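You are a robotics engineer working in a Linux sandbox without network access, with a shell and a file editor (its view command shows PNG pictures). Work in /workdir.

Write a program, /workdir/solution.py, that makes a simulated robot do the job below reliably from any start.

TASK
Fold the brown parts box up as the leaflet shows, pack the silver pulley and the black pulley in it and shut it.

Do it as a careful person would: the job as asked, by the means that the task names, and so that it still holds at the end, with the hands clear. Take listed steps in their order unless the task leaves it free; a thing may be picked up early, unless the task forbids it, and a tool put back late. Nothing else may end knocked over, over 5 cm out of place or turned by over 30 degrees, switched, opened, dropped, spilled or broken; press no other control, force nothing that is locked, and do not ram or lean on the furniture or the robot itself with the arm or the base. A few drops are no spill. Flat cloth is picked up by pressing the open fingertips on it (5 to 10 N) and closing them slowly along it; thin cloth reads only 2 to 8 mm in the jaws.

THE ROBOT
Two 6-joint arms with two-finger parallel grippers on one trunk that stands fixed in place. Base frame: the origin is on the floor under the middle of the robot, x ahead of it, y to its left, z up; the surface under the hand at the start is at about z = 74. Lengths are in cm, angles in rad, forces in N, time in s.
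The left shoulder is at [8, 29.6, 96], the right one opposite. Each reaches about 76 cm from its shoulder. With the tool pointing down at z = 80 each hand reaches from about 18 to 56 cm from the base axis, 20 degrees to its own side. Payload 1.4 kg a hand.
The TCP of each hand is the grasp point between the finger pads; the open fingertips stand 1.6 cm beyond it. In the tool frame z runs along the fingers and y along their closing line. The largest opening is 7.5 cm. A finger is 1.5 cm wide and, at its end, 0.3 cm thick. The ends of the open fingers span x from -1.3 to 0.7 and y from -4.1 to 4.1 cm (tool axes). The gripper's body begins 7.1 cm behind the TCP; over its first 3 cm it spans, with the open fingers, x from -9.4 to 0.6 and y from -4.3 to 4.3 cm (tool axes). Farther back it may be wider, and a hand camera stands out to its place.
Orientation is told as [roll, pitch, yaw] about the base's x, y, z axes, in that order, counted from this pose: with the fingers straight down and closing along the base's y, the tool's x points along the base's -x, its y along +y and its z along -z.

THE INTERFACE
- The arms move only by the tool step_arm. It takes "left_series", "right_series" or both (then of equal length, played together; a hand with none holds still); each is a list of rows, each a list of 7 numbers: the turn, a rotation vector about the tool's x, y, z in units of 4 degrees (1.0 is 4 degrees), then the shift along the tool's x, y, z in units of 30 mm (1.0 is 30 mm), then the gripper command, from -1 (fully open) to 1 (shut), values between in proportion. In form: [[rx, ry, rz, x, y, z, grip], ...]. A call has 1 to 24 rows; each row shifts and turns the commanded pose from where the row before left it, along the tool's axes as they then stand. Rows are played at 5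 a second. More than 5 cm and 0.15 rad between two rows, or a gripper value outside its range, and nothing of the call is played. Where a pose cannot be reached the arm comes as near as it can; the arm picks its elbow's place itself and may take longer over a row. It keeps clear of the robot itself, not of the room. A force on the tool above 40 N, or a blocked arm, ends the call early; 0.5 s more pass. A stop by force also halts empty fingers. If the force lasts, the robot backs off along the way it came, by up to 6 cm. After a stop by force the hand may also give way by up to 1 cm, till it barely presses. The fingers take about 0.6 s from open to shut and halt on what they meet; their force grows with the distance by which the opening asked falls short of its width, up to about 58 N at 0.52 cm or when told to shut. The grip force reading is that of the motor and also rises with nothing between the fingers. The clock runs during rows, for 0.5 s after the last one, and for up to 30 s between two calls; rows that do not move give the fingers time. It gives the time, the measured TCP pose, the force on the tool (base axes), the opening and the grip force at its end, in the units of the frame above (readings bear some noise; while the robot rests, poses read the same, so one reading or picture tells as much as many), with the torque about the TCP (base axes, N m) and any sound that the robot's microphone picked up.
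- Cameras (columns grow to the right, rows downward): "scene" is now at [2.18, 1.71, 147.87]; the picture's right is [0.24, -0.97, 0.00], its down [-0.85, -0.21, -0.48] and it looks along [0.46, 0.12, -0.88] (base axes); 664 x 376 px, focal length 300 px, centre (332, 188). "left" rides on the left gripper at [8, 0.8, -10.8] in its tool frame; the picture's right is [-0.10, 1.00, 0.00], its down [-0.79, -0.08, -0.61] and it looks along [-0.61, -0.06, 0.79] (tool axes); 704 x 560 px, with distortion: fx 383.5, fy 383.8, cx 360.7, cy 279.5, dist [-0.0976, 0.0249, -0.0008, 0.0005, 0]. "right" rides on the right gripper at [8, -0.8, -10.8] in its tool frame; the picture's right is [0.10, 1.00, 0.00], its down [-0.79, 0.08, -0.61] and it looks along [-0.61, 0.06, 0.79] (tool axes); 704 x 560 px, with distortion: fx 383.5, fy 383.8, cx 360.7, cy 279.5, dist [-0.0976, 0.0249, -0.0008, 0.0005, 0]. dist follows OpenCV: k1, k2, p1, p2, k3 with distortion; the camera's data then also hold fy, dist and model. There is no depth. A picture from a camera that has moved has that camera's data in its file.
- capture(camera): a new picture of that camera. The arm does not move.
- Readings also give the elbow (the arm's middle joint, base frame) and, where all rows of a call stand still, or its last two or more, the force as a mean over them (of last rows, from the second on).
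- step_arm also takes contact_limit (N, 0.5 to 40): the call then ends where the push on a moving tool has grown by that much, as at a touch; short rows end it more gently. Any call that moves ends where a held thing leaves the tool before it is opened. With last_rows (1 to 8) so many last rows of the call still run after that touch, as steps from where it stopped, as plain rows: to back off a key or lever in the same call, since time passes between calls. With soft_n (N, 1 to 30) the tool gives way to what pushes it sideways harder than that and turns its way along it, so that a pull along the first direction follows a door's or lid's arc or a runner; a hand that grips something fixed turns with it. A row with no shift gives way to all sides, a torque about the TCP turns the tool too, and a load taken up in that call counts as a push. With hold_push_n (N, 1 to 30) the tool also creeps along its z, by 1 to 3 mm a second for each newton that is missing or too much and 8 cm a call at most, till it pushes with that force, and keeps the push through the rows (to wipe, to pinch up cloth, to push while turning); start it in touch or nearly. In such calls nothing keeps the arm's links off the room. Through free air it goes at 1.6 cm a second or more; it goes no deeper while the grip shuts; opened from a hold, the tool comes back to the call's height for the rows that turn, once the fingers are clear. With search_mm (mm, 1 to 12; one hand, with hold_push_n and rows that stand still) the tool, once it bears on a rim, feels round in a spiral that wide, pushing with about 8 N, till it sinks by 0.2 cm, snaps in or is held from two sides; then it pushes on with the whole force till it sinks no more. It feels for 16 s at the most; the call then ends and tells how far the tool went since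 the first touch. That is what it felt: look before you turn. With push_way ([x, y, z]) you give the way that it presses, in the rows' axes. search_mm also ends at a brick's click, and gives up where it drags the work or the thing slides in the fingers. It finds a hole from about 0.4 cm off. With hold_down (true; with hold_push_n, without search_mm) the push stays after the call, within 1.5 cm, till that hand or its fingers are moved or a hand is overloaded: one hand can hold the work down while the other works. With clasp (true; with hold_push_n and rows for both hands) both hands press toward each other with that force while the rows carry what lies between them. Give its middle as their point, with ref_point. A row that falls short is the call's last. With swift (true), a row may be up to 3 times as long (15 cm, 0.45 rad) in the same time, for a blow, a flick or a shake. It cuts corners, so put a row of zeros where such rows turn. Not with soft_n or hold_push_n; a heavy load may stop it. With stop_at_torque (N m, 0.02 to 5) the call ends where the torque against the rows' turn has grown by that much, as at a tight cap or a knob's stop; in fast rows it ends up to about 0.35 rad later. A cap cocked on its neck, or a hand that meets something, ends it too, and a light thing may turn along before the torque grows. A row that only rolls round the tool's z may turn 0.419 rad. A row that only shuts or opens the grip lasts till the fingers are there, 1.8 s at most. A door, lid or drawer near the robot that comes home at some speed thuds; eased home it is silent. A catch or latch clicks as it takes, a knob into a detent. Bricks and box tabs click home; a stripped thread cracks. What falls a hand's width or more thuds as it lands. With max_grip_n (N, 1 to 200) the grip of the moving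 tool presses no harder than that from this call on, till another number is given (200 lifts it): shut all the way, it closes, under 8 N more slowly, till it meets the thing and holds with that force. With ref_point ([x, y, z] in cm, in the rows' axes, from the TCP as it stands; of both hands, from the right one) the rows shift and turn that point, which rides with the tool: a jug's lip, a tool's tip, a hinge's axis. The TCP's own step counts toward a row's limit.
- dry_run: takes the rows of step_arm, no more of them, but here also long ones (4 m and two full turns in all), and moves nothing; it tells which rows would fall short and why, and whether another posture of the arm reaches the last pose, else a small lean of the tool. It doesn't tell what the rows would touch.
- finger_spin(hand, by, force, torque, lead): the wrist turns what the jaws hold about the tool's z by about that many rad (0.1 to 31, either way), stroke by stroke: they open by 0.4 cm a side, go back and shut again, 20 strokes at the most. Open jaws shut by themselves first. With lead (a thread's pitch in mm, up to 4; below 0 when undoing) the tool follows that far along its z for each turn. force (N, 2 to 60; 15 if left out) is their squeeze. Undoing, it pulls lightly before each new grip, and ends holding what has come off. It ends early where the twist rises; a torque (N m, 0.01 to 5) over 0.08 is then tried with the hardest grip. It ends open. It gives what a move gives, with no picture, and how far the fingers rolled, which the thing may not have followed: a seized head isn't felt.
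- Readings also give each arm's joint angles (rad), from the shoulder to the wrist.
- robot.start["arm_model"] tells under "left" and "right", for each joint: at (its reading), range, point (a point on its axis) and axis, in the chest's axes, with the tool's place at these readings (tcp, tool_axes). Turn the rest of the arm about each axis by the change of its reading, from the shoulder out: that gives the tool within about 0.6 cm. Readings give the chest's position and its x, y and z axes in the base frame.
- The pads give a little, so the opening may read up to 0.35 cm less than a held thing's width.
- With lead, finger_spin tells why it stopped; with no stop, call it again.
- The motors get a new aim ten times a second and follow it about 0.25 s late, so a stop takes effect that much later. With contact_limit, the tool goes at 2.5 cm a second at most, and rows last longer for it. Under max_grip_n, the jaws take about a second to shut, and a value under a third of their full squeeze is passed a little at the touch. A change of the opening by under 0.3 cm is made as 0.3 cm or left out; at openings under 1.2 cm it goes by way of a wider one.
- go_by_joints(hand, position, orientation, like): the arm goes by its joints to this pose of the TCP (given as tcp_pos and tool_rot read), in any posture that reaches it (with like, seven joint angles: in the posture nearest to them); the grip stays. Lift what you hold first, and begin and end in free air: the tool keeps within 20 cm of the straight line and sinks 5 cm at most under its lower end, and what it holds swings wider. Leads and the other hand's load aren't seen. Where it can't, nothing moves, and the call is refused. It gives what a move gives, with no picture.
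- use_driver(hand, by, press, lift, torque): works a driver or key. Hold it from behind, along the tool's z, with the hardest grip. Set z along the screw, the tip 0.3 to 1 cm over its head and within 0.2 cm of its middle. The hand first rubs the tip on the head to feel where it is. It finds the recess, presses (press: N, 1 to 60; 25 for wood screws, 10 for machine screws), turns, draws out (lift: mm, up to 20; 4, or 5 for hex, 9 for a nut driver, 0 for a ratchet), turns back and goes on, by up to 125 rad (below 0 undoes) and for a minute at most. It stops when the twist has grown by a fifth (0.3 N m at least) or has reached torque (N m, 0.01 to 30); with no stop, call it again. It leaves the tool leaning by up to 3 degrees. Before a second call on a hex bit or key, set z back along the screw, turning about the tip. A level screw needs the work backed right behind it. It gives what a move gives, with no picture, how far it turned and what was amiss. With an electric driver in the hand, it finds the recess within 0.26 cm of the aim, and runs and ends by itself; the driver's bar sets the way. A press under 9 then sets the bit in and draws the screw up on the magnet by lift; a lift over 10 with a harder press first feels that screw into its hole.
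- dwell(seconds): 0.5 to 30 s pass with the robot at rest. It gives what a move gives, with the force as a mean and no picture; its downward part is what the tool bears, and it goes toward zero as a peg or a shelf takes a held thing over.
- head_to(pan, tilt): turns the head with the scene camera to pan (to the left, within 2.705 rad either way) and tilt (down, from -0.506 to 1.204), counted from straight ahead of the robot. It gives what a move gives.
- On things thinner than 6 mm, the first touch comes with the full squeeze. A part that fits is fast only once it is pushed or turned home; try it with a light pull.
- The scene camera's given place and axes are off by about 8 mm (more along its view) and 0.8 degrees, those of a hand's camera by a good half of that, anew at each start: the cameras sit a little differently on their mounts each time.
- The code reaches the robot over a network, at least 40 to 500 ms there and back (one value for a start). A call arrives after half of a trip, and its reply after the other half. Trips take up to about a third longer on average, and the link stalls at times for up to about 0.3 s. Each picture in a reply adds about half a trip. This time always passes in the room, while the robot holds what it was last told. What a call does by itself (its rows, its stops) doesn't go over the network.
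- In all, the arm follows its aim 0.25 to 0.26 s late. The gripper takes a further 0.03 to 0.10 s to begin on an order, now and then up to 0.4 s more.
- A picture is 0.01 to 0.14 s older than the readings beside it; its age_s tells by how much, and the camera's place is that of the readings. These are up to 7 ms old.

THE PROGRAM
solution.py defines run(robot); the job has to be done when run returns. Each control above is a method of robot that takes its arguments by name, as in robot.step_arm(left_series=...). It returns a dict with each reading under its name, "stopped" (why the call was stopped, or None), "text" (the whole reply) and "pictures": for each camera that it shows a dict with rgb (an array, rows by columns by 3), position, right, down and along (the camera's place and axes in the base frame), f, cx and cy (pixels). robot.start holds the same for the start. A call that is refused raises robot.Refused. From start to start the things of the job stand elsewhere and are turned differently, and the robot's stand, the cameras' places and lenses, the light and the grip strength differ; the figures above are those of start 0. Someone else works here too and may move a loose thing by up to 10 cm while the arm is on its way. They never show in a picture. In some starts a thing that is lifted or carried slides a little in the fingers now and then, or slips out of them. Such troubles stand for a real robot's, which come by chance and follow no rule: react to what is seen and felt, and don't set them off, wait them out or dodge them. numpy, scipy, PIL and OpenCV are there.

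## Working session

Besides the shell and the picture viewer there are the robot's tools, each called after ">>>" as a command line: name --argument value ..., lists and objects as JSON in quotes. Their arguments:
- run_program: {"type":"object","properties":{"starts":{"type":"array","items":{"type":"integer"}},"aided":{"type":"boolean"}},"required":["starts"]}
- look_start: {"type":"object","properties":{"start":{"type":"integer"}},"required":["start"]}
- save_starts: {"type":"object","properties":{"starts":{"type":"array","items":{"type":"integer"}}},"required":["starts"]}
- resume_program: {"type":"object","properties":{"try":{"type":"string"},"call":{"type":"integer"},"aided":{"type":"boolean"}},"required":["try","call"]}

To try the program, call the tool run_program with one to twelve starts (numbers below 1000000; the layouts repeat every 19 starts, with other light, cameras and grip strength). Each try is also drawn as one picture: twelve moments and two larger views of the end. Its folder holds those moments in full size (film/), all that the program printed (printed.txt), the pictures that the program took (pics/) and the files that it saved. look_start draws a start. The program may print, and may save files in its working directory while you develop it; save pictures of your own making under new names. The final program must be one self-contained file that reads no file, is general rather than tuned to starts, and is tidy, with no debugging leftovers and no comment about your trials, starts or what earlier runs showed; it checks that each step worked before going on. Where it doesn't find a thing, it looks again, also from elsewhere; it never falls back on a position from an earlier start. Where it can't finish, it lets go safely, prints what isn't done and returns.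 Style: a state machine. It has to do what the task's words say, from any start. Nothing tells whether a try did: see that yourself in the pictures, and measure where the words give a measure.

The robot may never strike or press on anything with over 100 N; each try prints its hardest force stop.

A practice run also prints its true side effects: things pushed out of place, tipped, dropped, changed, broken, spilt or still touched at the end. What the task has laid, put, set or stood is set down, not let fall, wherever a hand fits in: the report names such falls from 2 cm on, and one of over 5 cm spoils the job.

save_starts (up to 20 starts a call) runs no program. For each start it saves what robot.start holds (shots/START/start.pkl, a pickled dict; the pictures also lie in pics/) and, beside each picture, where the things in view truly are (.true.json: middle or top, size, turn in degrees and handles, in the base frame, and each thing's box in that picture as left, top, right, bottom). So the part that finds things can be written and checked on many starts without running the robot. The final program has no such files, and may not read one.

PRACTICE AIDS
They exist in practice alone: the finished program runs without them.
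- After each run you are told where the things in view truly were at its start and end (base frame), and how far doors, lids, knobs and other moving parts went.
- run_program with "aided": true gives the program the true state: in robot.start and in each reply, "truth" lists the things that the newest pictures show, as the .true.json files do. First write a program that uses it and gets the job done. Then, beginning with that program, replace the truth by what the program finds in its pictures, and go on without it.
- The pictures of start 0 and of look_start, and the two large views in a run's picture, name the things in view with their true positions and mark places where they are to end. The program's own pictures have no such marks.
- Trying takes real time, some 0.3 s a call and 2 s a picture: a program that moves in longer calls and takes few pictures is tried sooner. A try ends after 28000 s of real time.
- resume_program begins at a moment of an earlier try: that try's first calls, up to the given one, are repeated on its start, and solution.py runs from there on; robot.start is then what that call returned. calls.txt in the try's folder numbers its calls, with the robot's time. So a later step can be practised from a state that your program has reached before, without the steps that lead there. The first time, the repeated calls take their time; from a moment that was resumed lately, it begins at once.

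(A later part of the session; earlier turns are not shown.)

```bash
cd /workdir; cat s/e_job.py | sed -n 420,715p
```

```text
        options = [(t.hand, [t.way(now, lift=6, aside=1.2), t.way(now, aside=1.2), t.way(angle), t.way(angle, lift=-3)],
                    0.1 * max(t.overhang, -0.1) + 0.1 * abs(t.R[2, 2] + 1)) for t in thumbs]
        i, (holder, hold) = self.pick_with_holder(options, spots, 'the ' + name, Shape(self.angles).rims(without=[name]))
        thumb, hand = thumbs[i], thumbs[i].hand
        self.note('thumb', hand, thumb.point, thumb.overhang, thumb.R[:, 0], thumb.R[:, 2], hold.tip)
        self.rig.park(hand)
        self.hold_down(holder, hold, press)
        self.hover(hand, thumb.way(now, lift=6, aside=1.2))
        self.touch_off(hand, thumb.way(now, aside=1.2))
        self.move(hand, [thumb.way(now, rows=4, aside=0.8)])
        arm, arc = self.arms[hand], np.arange(now, 181)

        def push(at):
            inward = np.interp(at, (20, 45, 80, 130, 170), (6, 6, 3.5, 3, 0)) * (now < 45 or min(1, (at - now) / 25))
            return -thumb.out * inward + Z * np.interp(at, (10, 30, 60, 80, 125, 155), (3, 4, 3, 0, 0, -4)) * min(1, (at - now) / 15)
        self.move(hand, [thumb.way(now, push(now), 4), thumb.way(now, push(now), 2)])
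        thumb.point = thumb.point + thumb.out * np.clip((arm.actual()[0] - arm.goal[0]) @ self.box.R @ thumb.out, -1, 0.5) * (now < 45)
        self.rig.move({holder: [Way(*self.arms[holder].goal, push=self.box.R @ thumb.out * 3 - Z * press, rows=2)]})
        track, arm.trim = np.array([thumb.way(at).tip for at in arc]), NONE
        for _ in range(30):
            at = arc[np.argmin(np.linalg.norm((track - self.box.into(arm.actual()[0])) * (Z + np.abs(thumb.out)), axis=1))]
            if at > angle - 8:
                break
            ahead = min(at + 16, angle)
            self.steer(hand, [thumb.way(ahead, push(ahead), 2)], axes=0.8 * (Z + np.abs(thumb.out)), most=4)
        return thumb, holder

    def set_crease(self, name, angle):
        """Bend a panel of the lid far over and hold it there, so that it stays upright."""
        thumb, holder = self.push_over(name, angle, [(x, y) for x in (-4.5, -2, 2, 4.5) for y in (18.5, 20.5, 22.5)] if 'wing' in name else [(0, 0), (0, 3), (0, 15)], 15)
        if angle > 150:
            self.move(thumb.hand, [thumb.way(angle, -Z * 7, 3)])
        self.rig.wait(15)
        self.note('held', name)
        self.arms[thumb.hand].trim = NONE
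        self.move(thumb.hand, [thumb.way(a) for a in np.linspace(angle, 0.42 * angle, 10)] + [thumb.way(0.42 * angle, lift=6)])
        self.let_go(holder)
        self.sense(thumb.hand, [(name, 0, 115)])

    def bear_on(self, name, force):
        """Push a side wall over till its ears meet the floor and bear on it there. After that it stays wherever it is
        put near upright, and it is left leaning out a little, so that its ears clear the floor."""
        thumb, holder = self.push_over(name, 130, [(x, y) for x in (-3, 0, 3) for y in (-4, 0, 4)], 18)
        hand, out, way = thumb.hand, thumb.out, thumb.way
        self.move(hand, [way(a, -(Z + out * slant) * f, 4) for a, f, slant in ((133, 8, 0.6), (138, 14, 0.5), (144, force * 0.85, 0.4), (150, force, 0.3))])
        self.rig.wait(15)
        self.note('held')
        self.move(hand, [way(145, -Z * 4 - out * 3, 5)] + [way(a) for a in np.linspace(135, 70, 8)] + [way(70, lift=3)])
        behind = -CARD - thumb.lead[0] - (finger_corners(thumb.R, thumb.SHORT) @ out).max()
        self.move(hand, [way(125, lift=3.5, aside=behind), way(125, rows=4, aside=behind)])
        for stage in np.array_split(np.linspace(110, 66, 9), 3):
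            self.steer(hand, [way(a, out, aside=behind) for a in stage])
        self.note('held')
        self.move(hand, [way(125, rows=4, aside=behind), way(125, lift=6, aside=behind)])
        self.let_go(holder)
        self.angles.update({ear: -30 for ear in EARS if ear.startswith(name[:4])})
        self.sense(hand, [(name, 60, 100)] + [(ear, -60, 10) for ear in EARS if ear.startswith(name[:4])])

    def set_side(self, name, angle):
        """Take a side wall by its faces and set it upright."""
        fold, now = FOLDS[name], 90

        def way(pinch, at, width, back=0.0, rows=1):
            Q = about(pinch.axis, at - 90)
            return Way(pinch.point + Q @ Z * (1.1 + back), Q @ pinch.R, width, NONE, rows)
        pinches = [Pinch(fold, hand, along, flip, pitch) for hand in SIGN for along in (-2, 0, 2) for flip in (0, 1) for pitch in (-20, -10, 0, 10, 20)]
        pinch = pinches[self.pick([(p.hand, [way(p, now, 4, 7), way(p, now, 4), way(p, angle, 4), way(p, angle, 4, 7)], 0.25 * abs(p.R[2, 0]))
                                   for p in pinches], 'the ' + name)]
        hand = pinch.hand
        self.rig.park(OTHER[hand])
        self.hover(hand, way(pinch, now, 4, 7))
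        self.steer(hand, [way(pinch, now, 4, rows=4)], tries=2)
        self.move(hand, [way(pinch, now, 0, rows=6), way(pinch, angle, 0, rows=6), way(pinch, angle, 0, rows=4)], max_grip_n=10)
        self.note('held', name)
        self.move(hand, [way(pinch, angle, 4, rows=5), way(pinch, angle, 4, 7)], max_grip_n=200)
        self.angles[name] = angle
        self.sense(hand, [(name, 65, 100)])

    def fold_ear(self, name, goal, seconds=10):
        """Sweep an ear round with the shut fingertips, and hold it there."""
        side = min(self.angles[name.split()[0] + ' side'], 90)
        start = -65 if self.angles[name] < 20 else self.angles[name] - 35
        sweeps = [Sweep(name, side, hand, R, follow) for hand in SIGN for R, _ in upright_tools((0, 14, 25)) for follow in (0, 0.3, 0.6)]
        options = [(s.hand, [s.way(start, lift=6)] + [s.way(a) for a in (start, 20, 80, goal)], s.penalty()) for s in sweeps]
        spots = [(x, y) for x in (-4, 4) for y in (-12, -4, 4, 14, 22)]
        i, (holder, hold) = self.pick_with_holder(options, spots, 'the ' + name)
        hand, way = sweeps[i].hand, sweeps[i].way
        self.note('ear', hand, holder, hold.tip, sweeps[i].R[:, 2], sweeps[i].R[:, 0], [round(float(sweeps[i].touch(a, 1.5)[3]), 1) for a in (10, 40, 85, 130)], sweeps[i].follow, options[i][2])
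        self.rig.park(hand)
        self.hold_down(holder, hold, 12)
        self.hover(hand, way(start, lift=6))
        self.steer(hand, [way(start, rows=5)], max_grip_n=200)
        for stage in np.array_split(np.linspace(start, goal, 30), 5):
            self.steer(hand, [way(a, 0.7) for a in stage], axes=(0.5, 0.5, 0.5))
        self.move(hand, [way(goal, 0.7, rows=2)])
        self.rig.wait(seconds)
        self.note('held', name)
        self.move(hand, [way(a, height=1.2) for a in np.linspace(goal, 45, 10)] + [way(45, lift=6)])
        self.let_go(holder)
        self.sense(hand, [(name, -50, 115)])

    def crease_top(self):
        """Push the inner wall upright, take it by its root and roll the hand, so that the narrow wall top stands up too."""
        name, press = 'inner wall', 32
        pinch = self.pinch_at(name)
        hand, arm, pinch.inset = pinch.hand, self.arms[pinch.hand], 2.2
        span, wide = pinch.inset + CARD / 2, min(OPEN, pinch.inset + self.reach_out(name) + 0.8)
        self.land(pinch, name, -20 / wide, wide, press / 2)
        self.move(hand, [pinch.way(-17 / w, w, press / 2, 2) for w in np.linspace(wide - 0.5, span, 6)] + [pinch.way(-20 / span, span, press, 3)])
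        self.move(hand, [pinch.way(-20 / span, span, press, jaws=0), pinch.way(-20 / span, span, press, 4, jaws=0)], max_grip_n=28)
        for roll in (-4, 0, 4, 8, 12, 16, 24, 32, 40):
            span, pinch.inset = arm.opening, arm.opening + 0.3
            self.move(hand, [pinch.way(roll, span, press, 2, jaws=0)] * 2)
        self.rig.wait(10)
        self.note('held', name, arm.opening)
        self.move(hand, [pinch.way(roll, span, press * roll / 60, 2, jaws=0) for roll in (30, 20, 12)])
        tip = pinch.way(12, span).tip
        self.move(hand, [Way(tip + Z * dz, about(pinch.axis, 12) @ pinch.R, width, rows=3) for dz, width in ((0.2, 1.5), (1, 3), (2, 5), (8, 5))], max_grip_n=200)
        self.sense(hand, [('inner wall', 0, 70), ('wall top', 0, 90)])

    def lock(self):
        """Stand the front wall up and roll the hem down over the ears with one hand. The other holds the box down
        meanwhile, and then presses on the wall top till the tabs click into their slots."""
        wall, hem = self.angles['front wall'], self.angle('inner wall')
        clamps = [Clamp(hand, yaw, pitch, x) for hand in SIGN for yaw in (0, 180) for pitch in (-30, -20, -10, 12, 24) for x in (-6, -4, 4, 6)]
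        options = [(c.hand, [c.way(wall - 15, 50, OPEN, back=6), c.way(90, 50, 5), c.way(90, 0, 1), c.way(90, 0, 1, back=-3)], 0.0) for c in clamps]
        presses = [(hand, [Way(vec(x * share, y, z + tip_drop(R, 0)), R, 0.0) for share, y, z in ((0.6, 1, 7.3), (0.6, 1, CARD), (1, -7.5, 6.5), (1, -7.5, 2.5))], 0.001 * lean)
                   for hand in SIGN for R, lean in upright_tools((0, 14, 28)) for x in (-7, -5, 5, 7)]
        i, j = self.choose(lambda: self.best_pair(options, presses), 'the front wall', 0.1)
        clamp, hand, (presser, (_, hold, over, _), _) = clamps[i], clamps[i].hand, presses[j]
        self.note('clamp', hand, clamp.x, clamp.R[:, 0], hold.tip, hold.R[:, 0], hold.R[:, 2])
        self.rig.park(hand)
        self.hold_down(presser, hold, 20)
        self.hover(hand, clamp.way(wall - 15, 50, OPEN, back=6))
        self.steer(hand, [clamp.way(wall - 15, 50, OPEN, rows=6)], max_grip_n=200)
        for stage in np.array_split(np.linspace(wall, 92, 12), 4):
            self.steer(hand, [clamp.way(a, 50, OPEN, heading(a + 90) * 6 * (a - wall) / (92 - wall)) for a in stage])
        self.steer(hand, [clamp.on_hem(hem - 30, Y * 6, 8)])
        self.mark('upright')
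        for stage in np.array_split(np.linspace(hem, 176, 15), 5):
            self.steer(hand, [clamp.on_hem(a, Y * 5 - Z * np.interp(a, (hem, hem + 30, 180), (0, 4, 2))) for a in stage], axes=(1, 0.3, 0.6), max_grip_n=15)
        shut = clamp.on_hem(180, Y * 2 - Z * 5, 6)._replace(width=0)
        self.steer(hand, [shut], axes=(1, 1, 0))
        self.mark('clamped')
        self.let_go(presser)
        self.steer(presser, [over, over._replace(tip=over.tip - Z * 1.3, rows=3)], tries=2, max_grip_n=200)
        top = over._replace(tip=over.tip - Z * 2.5)
        for force in (8, 18, 25, 29):
            self.move(presser, [top._replace(push=-unit(Z - top.R[:, 2] * [0.4, 0.4, 0]) * force, rows=5)])
        self.rig.wait(4)
        self.mark('pressed')
        self.move(presser, [top._replace(rows=5), over, over._replace(tip=hold.tip + Z * 7)])
        self.move(hand, [shut._replace(push=NONE, width=3)], max_grip_n=200)
        self.move(hand, [clamp.way(90, 0, 4, back=7)])

    # ---- the pulleys

    def take(self, hand, name):
        """Pick a pulley up by its rim."""
        arm, tools = self.arms[hand], [tool(yaw) for yaw in range(-120, 121, 15)]
        for _ in range(4):
            place = vec(*self.pulleys[name], TABLE + GRIP_HEIGHT)
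            R = tools[np.argmax(np.minimum(*[self.rig.room(hand, place + Z * dz, np.array(tools))[0] for dz in (0, 9)]))]
            self.rig.travel(hand, place + Z * 9, R, OPEN)
            self.find_pulley(name, hand)
            if np.linalg.norm(self.pulleys[name] - place[:2]) < 1.5:
                break
        place = vec(*self.pulleys[name], TABLE + GRIP_HEIGHT)
        box, self.box = self.box, BASE
        self.steer(hand, [Way(place + Z * 3.5, R, OPEN, rows=4)], tries=2)
        self.steer(hand, [Way(place, R, OPEN, rows=5)], tries=2)
        self.move(hand, [Way(place, R, 0.0, rows=6), Way(place, R, 0.0, rows=3)], max_grip_n=30)
        self.note('gripped', arm.opening, arm.squeeze)
        self.move(hand, [Way(place + Z * 9, R, rows=7)])
        self.box = box

    def put(self, hand, spot, level):
        """Set the pulley that a hand holds down at a spot of the box's frame."""
        place, arm = vec(*spot, level + GRIP_HEIGHT), self.arms[hand]
        wide, tools = arm.opening + 1.4, [tool(yaw) for yaw in range(0, 360, 15)]
        R = tools[self.best([(hand, [Way(place + Z * dz, R, wide) for dz in (9, 0)], 0) for R in tools], Shape(self.angles).rims())[1]]
        self.approach(hand, Way(place + Z * 9, R))
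        self.steer(hand, [Way(place + Z * 5, R, rows=3)], tries=2)
        self.steer(hand, [Way(place + Z * 0.8, R, rows=5)])
        self.move(hand, [Way(place, R, push=-Z * 5, rows=5), Way(place, R, push=-Z * 2, rows=3)])
        arm.width = arm.opening
        self.move(hand, [Way(place, R, wide, rows=4), Way(place + Z * 9, R, rows=6)], max_grip_n=200)

    # ---- the lid

    def lid_at(self, swing):
        """The lid's frame when it has swung that far from the mat; the back wall stands up first."""
        back = np.clip(swing - self.angles['lid'], 0, 90)
        return Shape({**self.angles, 'back wall': back, 'lid': swing - back}).frame('lid')

    def floor_holds(self):
        """Ways to hold the box down by the front of its floor."""
        rims, spots = Shape(self.angles).rims(), ((-5, -4), (0, -4), (5, -4), (0, -3))
        return [(hand, [Way(vec(*spot, CARD + tip_drop(R, 0)) + off, R, 0.0) for off in (-8 * R[:, 2], NONE, -2 * Z)], 0.001 * lean)
                for hand in SIGN for R, lean in upright_tools((0, 14, 27)) for spot in spots], rims

    def raise_back(self):
        """Take the lid by a wing and swing it up, so that the back wall stands."""
        def way(grip, swing, width=0.0, back=0.0, rows=1, pull=0.0):
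            _, side, y, lean = grip
            wing, lid = Shape(self.angles).frame(side + ' wing'), self.lid_at(swing)
            R = lid.R @ about(Y, lean * SIGN[side]) @ lid.R.T @ about(X, np.interp(swing, (0, 45, 75), (-10, -10, 12))) @ tool(-90)
            point = wing.out(vec(-SIGN[side] * (8.68 + 1.2), y, 0)) - Z * CARD / 2
            return Way(lid.out(point) - R[:, 2] * back, R, width, lid.R[:, 1] * pull, rows)
        grips, (holds, rims) = list(product(SIGN, SIGN, (18.5, 20, 21.5), (8,))), self.floor_holds()
        options = [(g[0], [way(g, 0, 4, 7)] + [way(g, swing) for swing in (0, 50, 75)] + [way(g, 42, 4, 8)], 0.01 * (g[2] - 18.5)) for g in grips]
        i, j = self.choose(lambda: self.best_pair(options, holds, (), rims), 'the lid', 0.07)
        grip, hand, (holder, (_, hold, _), _) = grips[i], grips[i][0], holds[j]
        self.note('raise', grip, holder, hold.tip, hold.R[:, 2])
        self.rig.park(hand)
        self.hold_down(holder, hold, 16)
        self.hover(hand, way(grip, 0, 4, 7))
        self.steer(hand, [way(grip, 0, 4, rows=4)], tries=2)
        self.move(hand, [way(grip, 0, rows=7)], max_grip_n=10)
        for stage in np.array_split(np.linspace(0, 75, 16), 4):
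            self.steer(hand, [way(grip, swing, pull=2) for swing in stage], axes=(0.5, 0.5, 0.5))
            self.note('held')
        self.rig.wait(15)
        self.note('held')
        self.move(hand, [way(grip, swing) for swing in np.linspace(75, 42, 7)])
        self.move(hand, [way(grip, 42, 4, rows=5), way(grip, 42, 4, 8)], max_grip_n=200)
        self.let_go(holder)
        self.sense(None, [('back wall', 0, 95), ('lid', -10, 60)])

    def close_lid(self):
        """One hand pushes the lid over from behind and then backs the box. The other takes the lid over, bends the flap
        in with its front finger and leads it down behind the front wall, where its spring keeps the lid shut."""
        now, handover, lean = self.angles['back wall'] + self.angles['lid'], 153, 16

        def pushing(pusher, swing, off=0.0):
            _, yaw, slant, x = pusher
            R, lid = about(X, -np.interp(swing, (80, 125), (slant, 40))) @ tool(yaw), self.lid_at(swing)
            reach = (np.r_[finger_corners(R, 0), finger_corners(R, 3)] @ lid.R[:, 2]).max()
            return Way(lid.out(vec(x, np.interp(swing, (25, 100, handover), (24, 25, 19)), -CARD / 2 - reach - off)), R, 0.0)

        def backing(pusher, x, off=NONE, push=0.0, rows=1):
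            R = about(X, -25) @ tool(pusher[1])
            return Way(vec(x, 8.16 + CARD / 2 - finger_corners(R, 0)[:, 1].min(), 2.4) + off, R, 0.0, -Y * push, rows)

        def guiding(guide, swing, ahead=0.0, off=0.0, roll=lean, pull=0.0, press=0.0, rows=1):
            _, yaw, pitch, x = guide
            lid, Q = self.lid_at(swing), about(X, 180 + roll)
            rear = vec(x, 27.5 - OPEN / cosd(lean) + ahead, -CARD / 2 - off - tip_drop(tool(yaw, pitch), 0))
            return Way(lid.out(rear - Q @ Y * OPEN / 2), lid.R @ Q @ tool(yaw, pitch), OPEN, lid.R @ vec(0, -pull, press), rows)
        pushers = list(product(SIGN, range(-120, 121, 30), (45, 55), (-5, -2, 2, 5)))
        guides = list(product(SIGN, (0, 180), (-20, -10, 0, 10), (-3, 0, 3)))
        options = [(p[0], [pushing(p, handover), backing(p, 0)], 0.003 * (55 - p[2]) + 0.0003 * abs(p[1])) for p in pushers]
        whole = [(p[0], [pushing(p, now, 2)] + [pushing(p, swing) for swing in (75, 110)], 0) for p in pushers]
        second = [(g[0], [guiding(g, handover, 3, 5), guiding(g, handover, 3), guiding(g, 172), guiding(g, 180, roll=-4)], 0.002 * abs(g[2])) for g in guides]

        def plan():
            room = self.rate(whole)[0]
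            return self.best_pair([(hand, ways, penalty + 0.22 - min(0.22, self.worth(r, 0))) for (hand, ways, penalty), r in zip(options, room)], second)
        i, j = self.choose(plan, 'the lid', 0.05)
        pusher, guide = pushers[i], guides[j]
        hand, other = pusher[0], guide[0]
        self.note('close', pusher, guide)
        self.rig.park(other)
        start = pushing(pusher, now, 2)
        behind = start.tip + Y * (4 * cosd(now) + 2)
        self.approach(hand, start._replace(tip=behind + Z * 6), 22)
        self.steer(hand, [start._replace(tip=behind), start])
        for stage in np.array_split(np.linspace(now, handover, 28), 7):
            self.steer(hand, [pushing(pusher, swing) for swing in stage], axes=(0.5, 0.5, 0.5))
            self.note('held')
        self.angles.update({'back wall': 90, 'lid': handover - 90})
        self.approach(other, guiding(guide, handover, 3, 5), 18)
        self.mark('hover')
        self.steer(other, [guiding(guide, handover + 2, 3, rows=5)], tries=2)
        self.move(hand, [pushing(pusher, handover, 2), backing(pusher, guide[3], vec(0, 2, 5))])
        self.steer(hand, [backing(pusher, guide[3], Y * 1.2, rows=4), backing(pusher, guide[3], Y * 0.3, rows=3)])
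        self.mark('backed')
        for ahead, pull in ((2, 0), (1.3, 2), (0.6, 4), (0, 6), (0, 7)):
            self.rig.move({hand: [backing(pusher, guide[3], push=pull, rows=3)], other: [guiding(guide, handover + 4, ahead, pull=pull, rows=3)]}, self.box)
            self.note('held')
        for swing in np.linspace(handover + 6, 172, 6):
            self.steer(other, [guiding(guide, swing, pull=7, rows=2)], axes=Z)
            self.note('held')
        self.mark('tucked')
        self.rig.move({hand: [backing(pusher, guide[3], push=1, rows=4)], other: [guiding(guide, 174, 0.3, roll=10, press=2, rows=4)]}, self.box)
        self.note('held')
        self.move(other, [guiding(guide, 177, 0.8, roll=2, press=5, rows=4), guiding(guide, 180, 0.8, roll=-4, press=12, rows=5)])
        self.note('held')
        self.move(hand, [backing(pusher, guide[3], Y * 1.5, rows=3), backing(pusher, guide[3], vec(0, 4, 9))])
        self.rig.wait(15)
        self.mark('pressed')
        self.let_go(other)
        for _ in range(3):
            self.rig.wait(10)
            self.truth()
            self.note('held')
```

```bash
cd /workdir; cat s/c_rig.py; cat s/b_box.py; cat w/off.py
```

```text
# ---------------------------------------------------------------- moving the arms

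OPEN = 7.5
MOST_GIVE = 0.18        # a joint is never asked to stand farther than this beyond its place, in rad
Way = namedtuple('Way', 'tip R width push rows', defaults=(None, NONE, 1))     # push: force of the fingertips, in N


class Setback(Exception):
    """A step did not go as planned."""


class Arm:
    """One arm: what it was told, what it reads and how its readings differ from the truth."""

    def __init__(self, hand, reply):
        self.hand = hand
        along, right = unit([-8, -0.8 * SIGN[hand], 10.43]), unit([-0.1 * SIGN[hand], 1, 0])
        self.mount = Frame(np.stack([right, np.cross(along, right), along], 1), vec(8, 0.8 * SIGN[hand], -10.8))
        self.eye, self.apex = self.mount, None
        self.offset, self.shift = np.zeros(6), np.zeros(3)
        self.read(reply)
        self.width = self.opening
        self.stand_still()

    def read(self, reply):
        R = Rotation.from_euler('xyz', reply[self.hand + '_tool_rot']).as_matrix() @ DOWN
        self.reading = vec(*reply[self.hand + '_tcp_pos']), R
        self.q = inverse(self.hand, *self.reading)[0]
        self.opening, self.squeeze = reply[self.hand + '_width'], reply[self.hand + '_gripper_force']

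    def stand_still(self):
        self.aim, self.goal, self.push, self.trim, self.in_step = self.reading, self.actual(), NONE, NONE, False

    def actual(self, q=None):
        """Fingertips and tool axes at these joint readings."""
        tcp, R, _ = forward(self.hand, (self.q if q is None else q) + self.offset)
        return tcp + R @ TIP + self.shift, R

    def posture(self, tip, R):
        """Joint readings, margin and spheres of the arm with its fingertips there."""
        q, margin, spheres = inverse(self.hand, tip - self.shift - R @ TIP, R)
        q = q - self.offset
        return q, np.minimum(margin, np.minimum(q - LOWEST, HIGHEST - q).min(-1)), spheres

    def command(self, tip, R, push):
        """The pose to ask for, so that the soft joints exert the push."""
        q = self.posture(tip + self.trim, R)[0]
        give = forward(self.hand, q)[2][:3].T @ push / 100 / STIFFNESS
        return forward(self.hand, np.clip(q + give / max(1, np.abs(give).max() / MOST_GIVE), LOWEST + 0.02, HIGHEST - 0.02))[:2]

    def joints_at(self, picture):
        R = np.array([picture['right'], picture['down'], picture['along']]).T @ self.mount.R.T
        R = Rotation.from_matrix(R).as_matrix()
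        return inverse(self.hand, picture['position'] - R @ self.mount.p, R)[0]

    def camera(self, picture):
        tip, R = self.actual(self.joints_at(picture))
        return Frame(R @ self.eye.R, tip + R @ (self.eye.p - TIP))


class Rig:
    """Both arms, moved by fingertip poses."""

    def __init__(self, robot):
        self.robot = robot
        self.arms = {hand: Arm(hand, robot.start) for hand in SIGN}
        self.leaflet = None

    def call(self, name, **arguments):
        try:
            reply = getattr(self.robot, name)(**arguments)
        except self.robot.Refused as refusal:
            raise Setback(f'{name} was refused: {refusal}')
        for arm in self.arms.values():
            if arm.hand + '_tcp_pos' in reply:
                arm.read(reply)
        return reply

    def wait(self, seconds): self.call('dwell', seconds=seconds)

    def room(self, hand, tip, R):
        """How comfortably an arm takes a pose (below 0: not at all), and its spheres."""
        _, margin, spheres = self.arms[hand].posture(tip, R)
        gap = np.minimum(gap_to_body(spheres), (spheres[..., 2] - RADII - TABLE + 1)[..., BULK].min(-1))
        if self.leaflet is not None:
            gap = np.minimum(gap, self.leaflet.gap(spheres, RADII).min(-1))
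        return np.minimum(margin, gap / 10), spheres

    def move(self, ways, frame=BASE, pace=3.0, **options):
        """Take the fingertips of one or both hands through their ways, given in that frame."""
        tracks = {}
        for hand, path in ways.items():
            arm, tracks[hand] = self.arms[hand], []
            for way in path:
                (tip0, R0), tip, R, push = arm.goal, frame.out(way.tip), frame.R @ way.R, frame.R @ way.push
                spin, width = rotvec(R0.T @ R), arm.width if way.width is None else way.width
                n = math.ceil(max(np.linalg.norm(tip - tip0) / pace, np.linalg.norm(spin) / (0.04 * pace),
                                  np.linalg.norm(push - arm.push) / 3, way.rows) - 1e-6)
                for t in np.arange(1, n + 1) / n:
                    pose = arm.command(tip0 + t * (tip - tip0), R0 @ turn(t * spin), arm.push + t * (push - arm.push))
                    tracks[hand].append((*pose, arm.width + t * (width - arm.width)))
                arm.goal, arm.push, arm.width = (tip, R), push, width
        self.play(tracks, **options)

    def play(self, tracks, **options):
        """Send lists of commanded poses and openings as rows."""
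        count = max(map(len, tracks.values()))
        queue = [{hand: track[min(i, len(track) - 1)] for hand, track in tracks.items()} for i in range(count)]
        while queue:
            series, sources = {hand: [] for hand in queue[0]}, []
            for i, targets in enumerate(queue):
                while len(sources) < 24 and (not sources or sources[-1] != (i, True)):
                    sources.append((i, all([self.add_row(series[hand], self.arms[hand], *targets[hand]) for hand in series])))
            reply = self.call('step_arm', **{hand + '_series': rows for hand, rows in series.items()}, **options)
            if 'left the tool' in reply['text']:
                # A panel has sprung from between the fingers, which makes both arms forget what they were told.
                row = int(reply['text'].split('stopped in row ')[1].split()[0]) if 'stopped in row ' in reply['text'] else len(sources)
                targets, *queue = queue[sources[row - 1][0]:]
                for hand, arm in self.arms.items():
                    if hand in targets or arm.push.any():
                        self.tell(hand, *targets.get(hand, arm.aim)[:2])
                    else:
                        arm.stand_still()
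            elif reply['stopped'] or 'short by' in reply['text'] or 'out of reach' in reply['text']:
                for arm in self.arms.values():
                    arm.stand_still()
                raise Setback(f'the move was cut short ({reply["stopped"] or "out of reach"})')
            else:
                queue = queue[sources[-1][0] + sources[-1][1]:]

    @staticmethod
    def add_row(rows, arm, tcp, R, width):
        """Append the longest row toward a pose and tell whether it gets there."""
        shift, spin = arm.aim[1].T @ (tcp - arm.aim[0]), rotvec(arm.aim[1].T @ R)
        share = 1 / max(1, np.linalg.norm(shift) / 4.5, np.linalg.norm(spin) / 0.14)
        grip = np.clip(1 - 2 * width / OPEN, -1, 1)
        rows.append([float(v) for v in (*spin * share / math.radians(4), *shift * share / 3, grip)])
        arm.aim = arm.aim[0] + arm.aim[1] @ shift * share, arm.aim[1] @ turn(spin * share)
        return share == 1

    def tell(self, hand, tcp, R):
        """Give an arm its pose outright, so that the pose which the next rows count from is known."""
        self.call('go_by_joints', hand=hand, position=tcp.tolist(), orientation=Rotation.from_matrix(R @ DOWN).as_euler('xyz').tolist())
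        self.arms[hand].aim, self.arms[hand].in_step = (tcp, R), True

    def get_in_step(self, hand):
        arm = self.arms[hand]
        q = np.clip(arm.q - vec(0, 0.06, 0, 0, 0, 0), LOWEST + 0.08, HIGHEST - 0.08)
        self.tell(hand, *forward(hand, q)[:2])
        arm.goal, arm.push = arm.actual(q), NONE

    def route(self, hand, start, end, height):
        """Joint readings from one posture to another, arched up to that height over the table."""
        arm = self.arms[hand]
        (tip0, _), (tip1, _) = arm.actual(start), arm.actual(end)
        length = np.linalg.norm(tip1 - tip0) + 10 * np.abs(end - start)[3:].max()
        n, route = max(2, math.ceil(max(length / 2.6, np.abs(end - start).max() / 0.09))), []
        for t in np.arange(1, n + 1) / n:
            q = start + t * (end - start)
            tip = arm.actual(q)[0]
            least = min(max(TABLE + height, min(tip0[2], tip1[2])), tip0[2] + 1.5 * t * length, tip1[2] + 1.5 * (1 - t) * length)
            q[1] -= max(0, least - tip[2]) / np.linalg.norm((tip - shoulder(hand))[:2])
            route.append(np.clip(q, LOWEST + 0.02, HIGHEST - 0.02))
        return route

    def resting(self, hand): return vec(-0.45, -0.1, 1.75, 1.25, math.pi / 2, 0)

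    def travel(self, hand, tip, R, width=None, frame=BASE, height=10):
        """Go through free air to a pose, by way of the resting posture where the direct way is tight."""
        self.travel_to_posture(hand, self.arms[hand].posture(frame.out(tip), frame.R @ R)[0], width, height)

    def travel_to_posture(self, hand, end, width=None, height=10):
        arm, other = self.arms[hand], self.arms[OTHER[hand]]
        if not arm.in_step:
            self.get_in_step(hand)
        start, rest = arm.posture(*arm.goal)[0], self.resting(hand)
        beside = inverse(other.hand, *other.aim)[2]

        def ease(route):
            room, spheres = self.room(hand, *map(np.array, zip(*map(arm.actual, route))))
            return min(room.min(), rooms_between(spheres, beside[None])[0], 0.1) - 0.0002 * len(route)

        def backed_off(q):
            tip, R = arm.actual(q)
            return [arm.posture(tip + offset, R)[0] for offset in (vec(0, 10 * SIGN[hand], 2), vec(-6, 8 * SIGN[hand], 2), vec(7, 8 * SIGN[hand], 2), 6 * Z)]
        route = self.route(hand, start, end, height)
        if ease(route) < 0.08:
            tucked = [np.r_[q[0], rest[1:4], q[4:]] for q in (start, end)]
            vias = [[q] for q in backed_off(start) + backed_off(end)] + [tucked, [tucked[0], rest, tucked[1]]]
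            route = max([route] + [sum((self.route(hand, a, b, height) for a, b in zip([start] + via, via + [end])), []) for via in vias], key=ease)
        arm.width = arm.width if width is None else width
        arm.goal, arm.push, arm.trim = arm.actual(end), NONE, NONE
        self.play({hand: [(*forward(hand, q)[:2], arm.width) for q in route]})

    def park(self, hand, height=10):
        arm = self.arms[hand]
        if np.abs(arm.q - self.resting(hand)).max() > 0.1:
            self.travel_to_posture(hand, self.resting(hand), max(arm.width, 1.5), height)

# ---------------------------------------------------------------- the box

CARD = 0.3
def _mirror(poly): return [(-x, y) for x, y in poly][::-1]
def _sym(half): return half + _mirror(half)
_side = [(9.15, -7.82), (13.07, -7.82), (13.07, 7.82), (9.15, 7.82)]
_fear = [(9.45, -12.87), (11.88, -12.87), (12.87, -10.85), (12.87, -7.82), (9.45, -7.82)]
_bear = [(9.45, 7.82), (12.87, 7.82), (12.87, 10.5), (11.88, 12.48), (9.45, 12.48)]
_wing = [(8.68, 12.65), (9.3, 12.8), (9.92, 13.24), (10.62, 13.99), (11.24, 14.98), (11.82, 16.1), (11.82, 25.57), (8.68, 26.8)]
# name: parent, point on the crease, crease axis, outline (anticlockwise, on the flat blank)
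PANELS = {
    'floor': (None, None, None, _sym([(9.15, -8.16), (9.15, 8.16)])),
    'left side': ('floor', (-9.15, 0), (0, 1), _mirror(_side)),
    'right side': ('floor', (9.15, 0), (0, -1), _side),
    'left front ear': ('left side', (0, -7.82), (-1, 0), _mirror(_fear)),
    'right front ear': ('right side', (0, -7.82), (-1, 0), _fear),
    'left back ear': ('left side', (0, 7.82), (1, 0), _mirror(_bear)),
    'right back ear': ('right side', (0, 7.82), (1, 0), _bear),
    'front wall': ('floor', (0, -8.16), (-1, 0), _sym([(9.3, -12.07), (9.3, -9.2), (9.15, -8.16)])),
    'wall top': ('front wall', (0, -12.07), (-1, 0), _sym([(8.9, -12.73), (8.9, -12.07)])),
    'inner wall': ('wall top', (0, -12.73), (-1, 0), _sym([(3.25, -16.47), (3.4, -16.77), (6.7, -16.77), (6.85, -16.47), (8.6, -16.47), (8.89, -12.73)])),
    'back wall': ('floor', (0, 8.16), (1, 0), _sym([(9.15, 8.16), (9.15, 12.05)])),
    'lid': ('back wall', (0, 12.05), (1, 0), _sym([(8.68, 12.05), (8.68, 27.34)])),
    'left wing': ('lid', (-8.68, 0), (0, 1), _mirror(_wing)),
    'right wing': ('lid', (8.68, 0), (0, -1), _wing),
    'flap': ('lid', (0, 27.34), (1, 0), _sym([(8.28, 27.34), (7.07, 30.5)])),
}
SLOT = [(3.22, -7.3), (6.87, -7.3), (6.87, -7.73), (3.22, -7.73)]
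NAMES = list(PANELS)

PARENT = [NAMES.index(PANELS[name][0]) if name != 'floor' else 0 for name in NAMES]
HINGE = np.array([(0, 0, 0)] + [(*PANELS[name][1], 0) for name in NAMES[1:]], float)
AXIS = np.array([(0, 0, 0)] + [(*PANELS[name][2], 0) for name in NAMES[1:]], float)
CARRIES = np.eye(len(NAMES), dtype=bool)        # [i, j]: crease i moves panel j
for _i in range(1, len(NAMES)):
    CARRIES[:, _i] |= CARRIES[:, PARENT[_i]]


def half_planes(outline):
    hull = cv2.convexHull(np.array(outline, 'f4'))[:, 0].astype(float)
    normals = [unit([b[1] - a[1], a[0] - b[0]]) for a, b in zip(hull, np.roll(hull, -1, 0))]
    return np.resize([[*n, -n @ a] for n, a in zip(normals, hull)], (8, 3))


BOUNDS = np.array([half_planes(PANELS[name][3]) for name in NAMES])


def outline_points(gap=0.4):
    """Points round each panel: place, way out, panel, and their crease (0 on a cut edge, -1 at a slot)."""
    rows = []
    for i, outline in [(i, PANELS[name][3]) for i, name in enumerate(NAMES)] + [(0, SLOT), (0, _mirror(SLOT))]:
        for a, b in zip(np.array(outline), np.roll(outline, -1, 0)):
            n, count = unit([b[1] - a[1], a[0] - b[0]]), int(np.linalg.norm(b - a) / gap)
            for p in a + np.outer((np.arange(count) + 0.5) / max(count, 1), b - a):
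                beside = [j for j in np.nonzero((BOUNDS @ [*(p + 0.03 * n), 1]).max(1) < 0)[0] if j != i]
                rows.append([*p, 0, *n, 0, i, -1 if len(outline) == 4 and abs(p[1] + 7.5) < 0.3 and i == 0 and abs(p[0]) < 7 else max(i, beside[0]) if beside else 0])
    rows = np.array(rows)
    return rows[:, :3], rows[:, 3:6], rows[:, 6].astype(int), rows[:, 7].astype(int)


RIM, RIM_OUT, RIM_PANEL, RIM_CREASE = outline_points()


class Shape:
    """The box in its own frame, with its creases at given angles."""

    def __init__(self, angles):
        self.angles = np.array([0] + [angles[name] for name in NAMES[1:]], float)
        self.R, self.p = Rotation.from_rotvec(AXIS * np.radians(self.angles)[:, None]).as_matrix(), np.zeros((len(NAMES), 3))
        self.p[0] = Z * CARD / 2
        for i, parent in list(enumerate(PARENT))[1:]:
            self.p[i] = self.p[parent] + self.R[parent] @ (HINGE[i] - self.R[i] @ HINGE[i])
            self.R[i] = self.R[parent] @ self.R[i]

    def frame(self, name): return Frame(self.R[NAMES.index(name)], self.p[NAMES.index(name)])

    def points(self): return np.einsum('nij,nj->ni', self.R[RIM_PANEL], RIM) + self.p[RIM_PANEL]

    def rims(self, without=()):
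        """Points round the panels that stand off the mat, but for those that the named creases carry."""
        points = self.points()
        return points[(points[:, 2] > 0.8) & ~CARRIES[[NAMES.index(name) for name in without]].any(0)[RIM_PANEL]][::2]

    def hits(self, eye, rays):
        """How far along each ray the plane of each panel is met within its outline."""
        start, way = np.einsum('ikj,ik->ij', self.R, eye - self.p)[:, None], rays @ self.R
        far = -start[..., 2] / (way[..., 2] + 1e-12)
        met = (start + far[..., None] * way) * [1, 1, 0] + Z
        return np.where((far > 0) & ((met @ BOUNDS.transpose(0, 2, 1)).max(-1) < 0), far, np.inf)
import sys,glob,pickle,time
src=''.join(open(f).read() for f in sorted(glob.glob('/workdir/s/[a-x]_*.py')))
exec(src)
def loadv(f):
    d=unplain(pickle.load(open(f,'rb'))); p=d['pic']
    cam=d['eye'] or Frame(np.array([p['right'],p['down'],p['along']]).T,p['position'])
    return View(p,cam,d['box']),d
def draw(v,angles,sc=1):
    im=cv2.resize(v.rgb,None,fx=sc,fy=sc,interpolation=cv2.INTER_CUBIC); sh=Shape(angles); e=v.edges(sh)
    if not len(e.panel): return im
    _,st,cl=v.answers(e,2 if v.close else 1)
    for p,s,c,b,g in zip(e.pixels,st.max(1),cl,e.bare,e.sign):
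        col=(0,0,255) if not c else (255,0,0) if s<0.035 else (0,255,0) if b else (255,255,0) if g==1 else (0,255,255) if g<0 else (255,255,255)
        cv2.circle(im,tuple(np.round(((p+.5)*sc-.5)*16).astype(int).tolist()),int(14 if sc==1 else 20),col,-1,cv2.LINE_AA,4)
    return im
def mont(ims,cols,out='/workdir/w/a.png'):
    H=max(i.shape[0] for i in ims);W=max(i.shape[1] for i in ims); o=np.zeros((H*((len(ims)+cols-1)//cols),W*cols,3),'u1')
    for k,i in enumerate(ims): o[k//cols*H:k//cols*H+i.shape[0],k%cols*W:k%cols*W+i.shape[1]]=i
    cv2.imwrite(out,o[...,::-1])
def ang(A): return ' '.join(f'{SHORT[k]}={A[k]:.1f}' for k in A if abs(A[k])>1.5)
def loads(f):
    d=unplain(pickle.load(open(f,'rb'))); box=d['before'][0].flat()
    return [View(r['pic'],r['eye'],box) for r in d['raw']],d
class Fake:
    class Refused(Exception): pass
    def __init__(s): s.start=pickle.load(open('/workdir/shots/6/start.pkl','rb'))
def job(run,k):
    j=DevJob(Fake(),run,k); return j
class Stop(Exception): pass
def dry(j,f,*a):
    """run a step up to its first call to the robot"""
    def stop(*a,**k): raise Stop()
    j.rig.call=stop; j.rig.park=stop; box=j.box; t=time.time()
    j.drag=lambda g: setattr(j,'box',g)
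    try: getattr(j,f)(*a)
    except Stop: pass
    except Setback as e: print('SETBACK',e)
    print('  %.1fs'%(time.time()-t)); j.box=box
def table(j,f,*a,xs=(33,36,39,42,45,48),ys=(-2,2,6,10,14),yaw=0):
    print(f,a,'yaw',yaw)
    for y in ys:
        row=[]
        for x in xs:
            j.box=Frame.on_table(x,y,yaw)
            def ch(plan,what,good=0): row.append(plan()[0]); raise Stop
            j.choose=ch
            try: getattr(j,f)(*a)
            except Stop: pass
        print(y,np.array(row).round(2))
```

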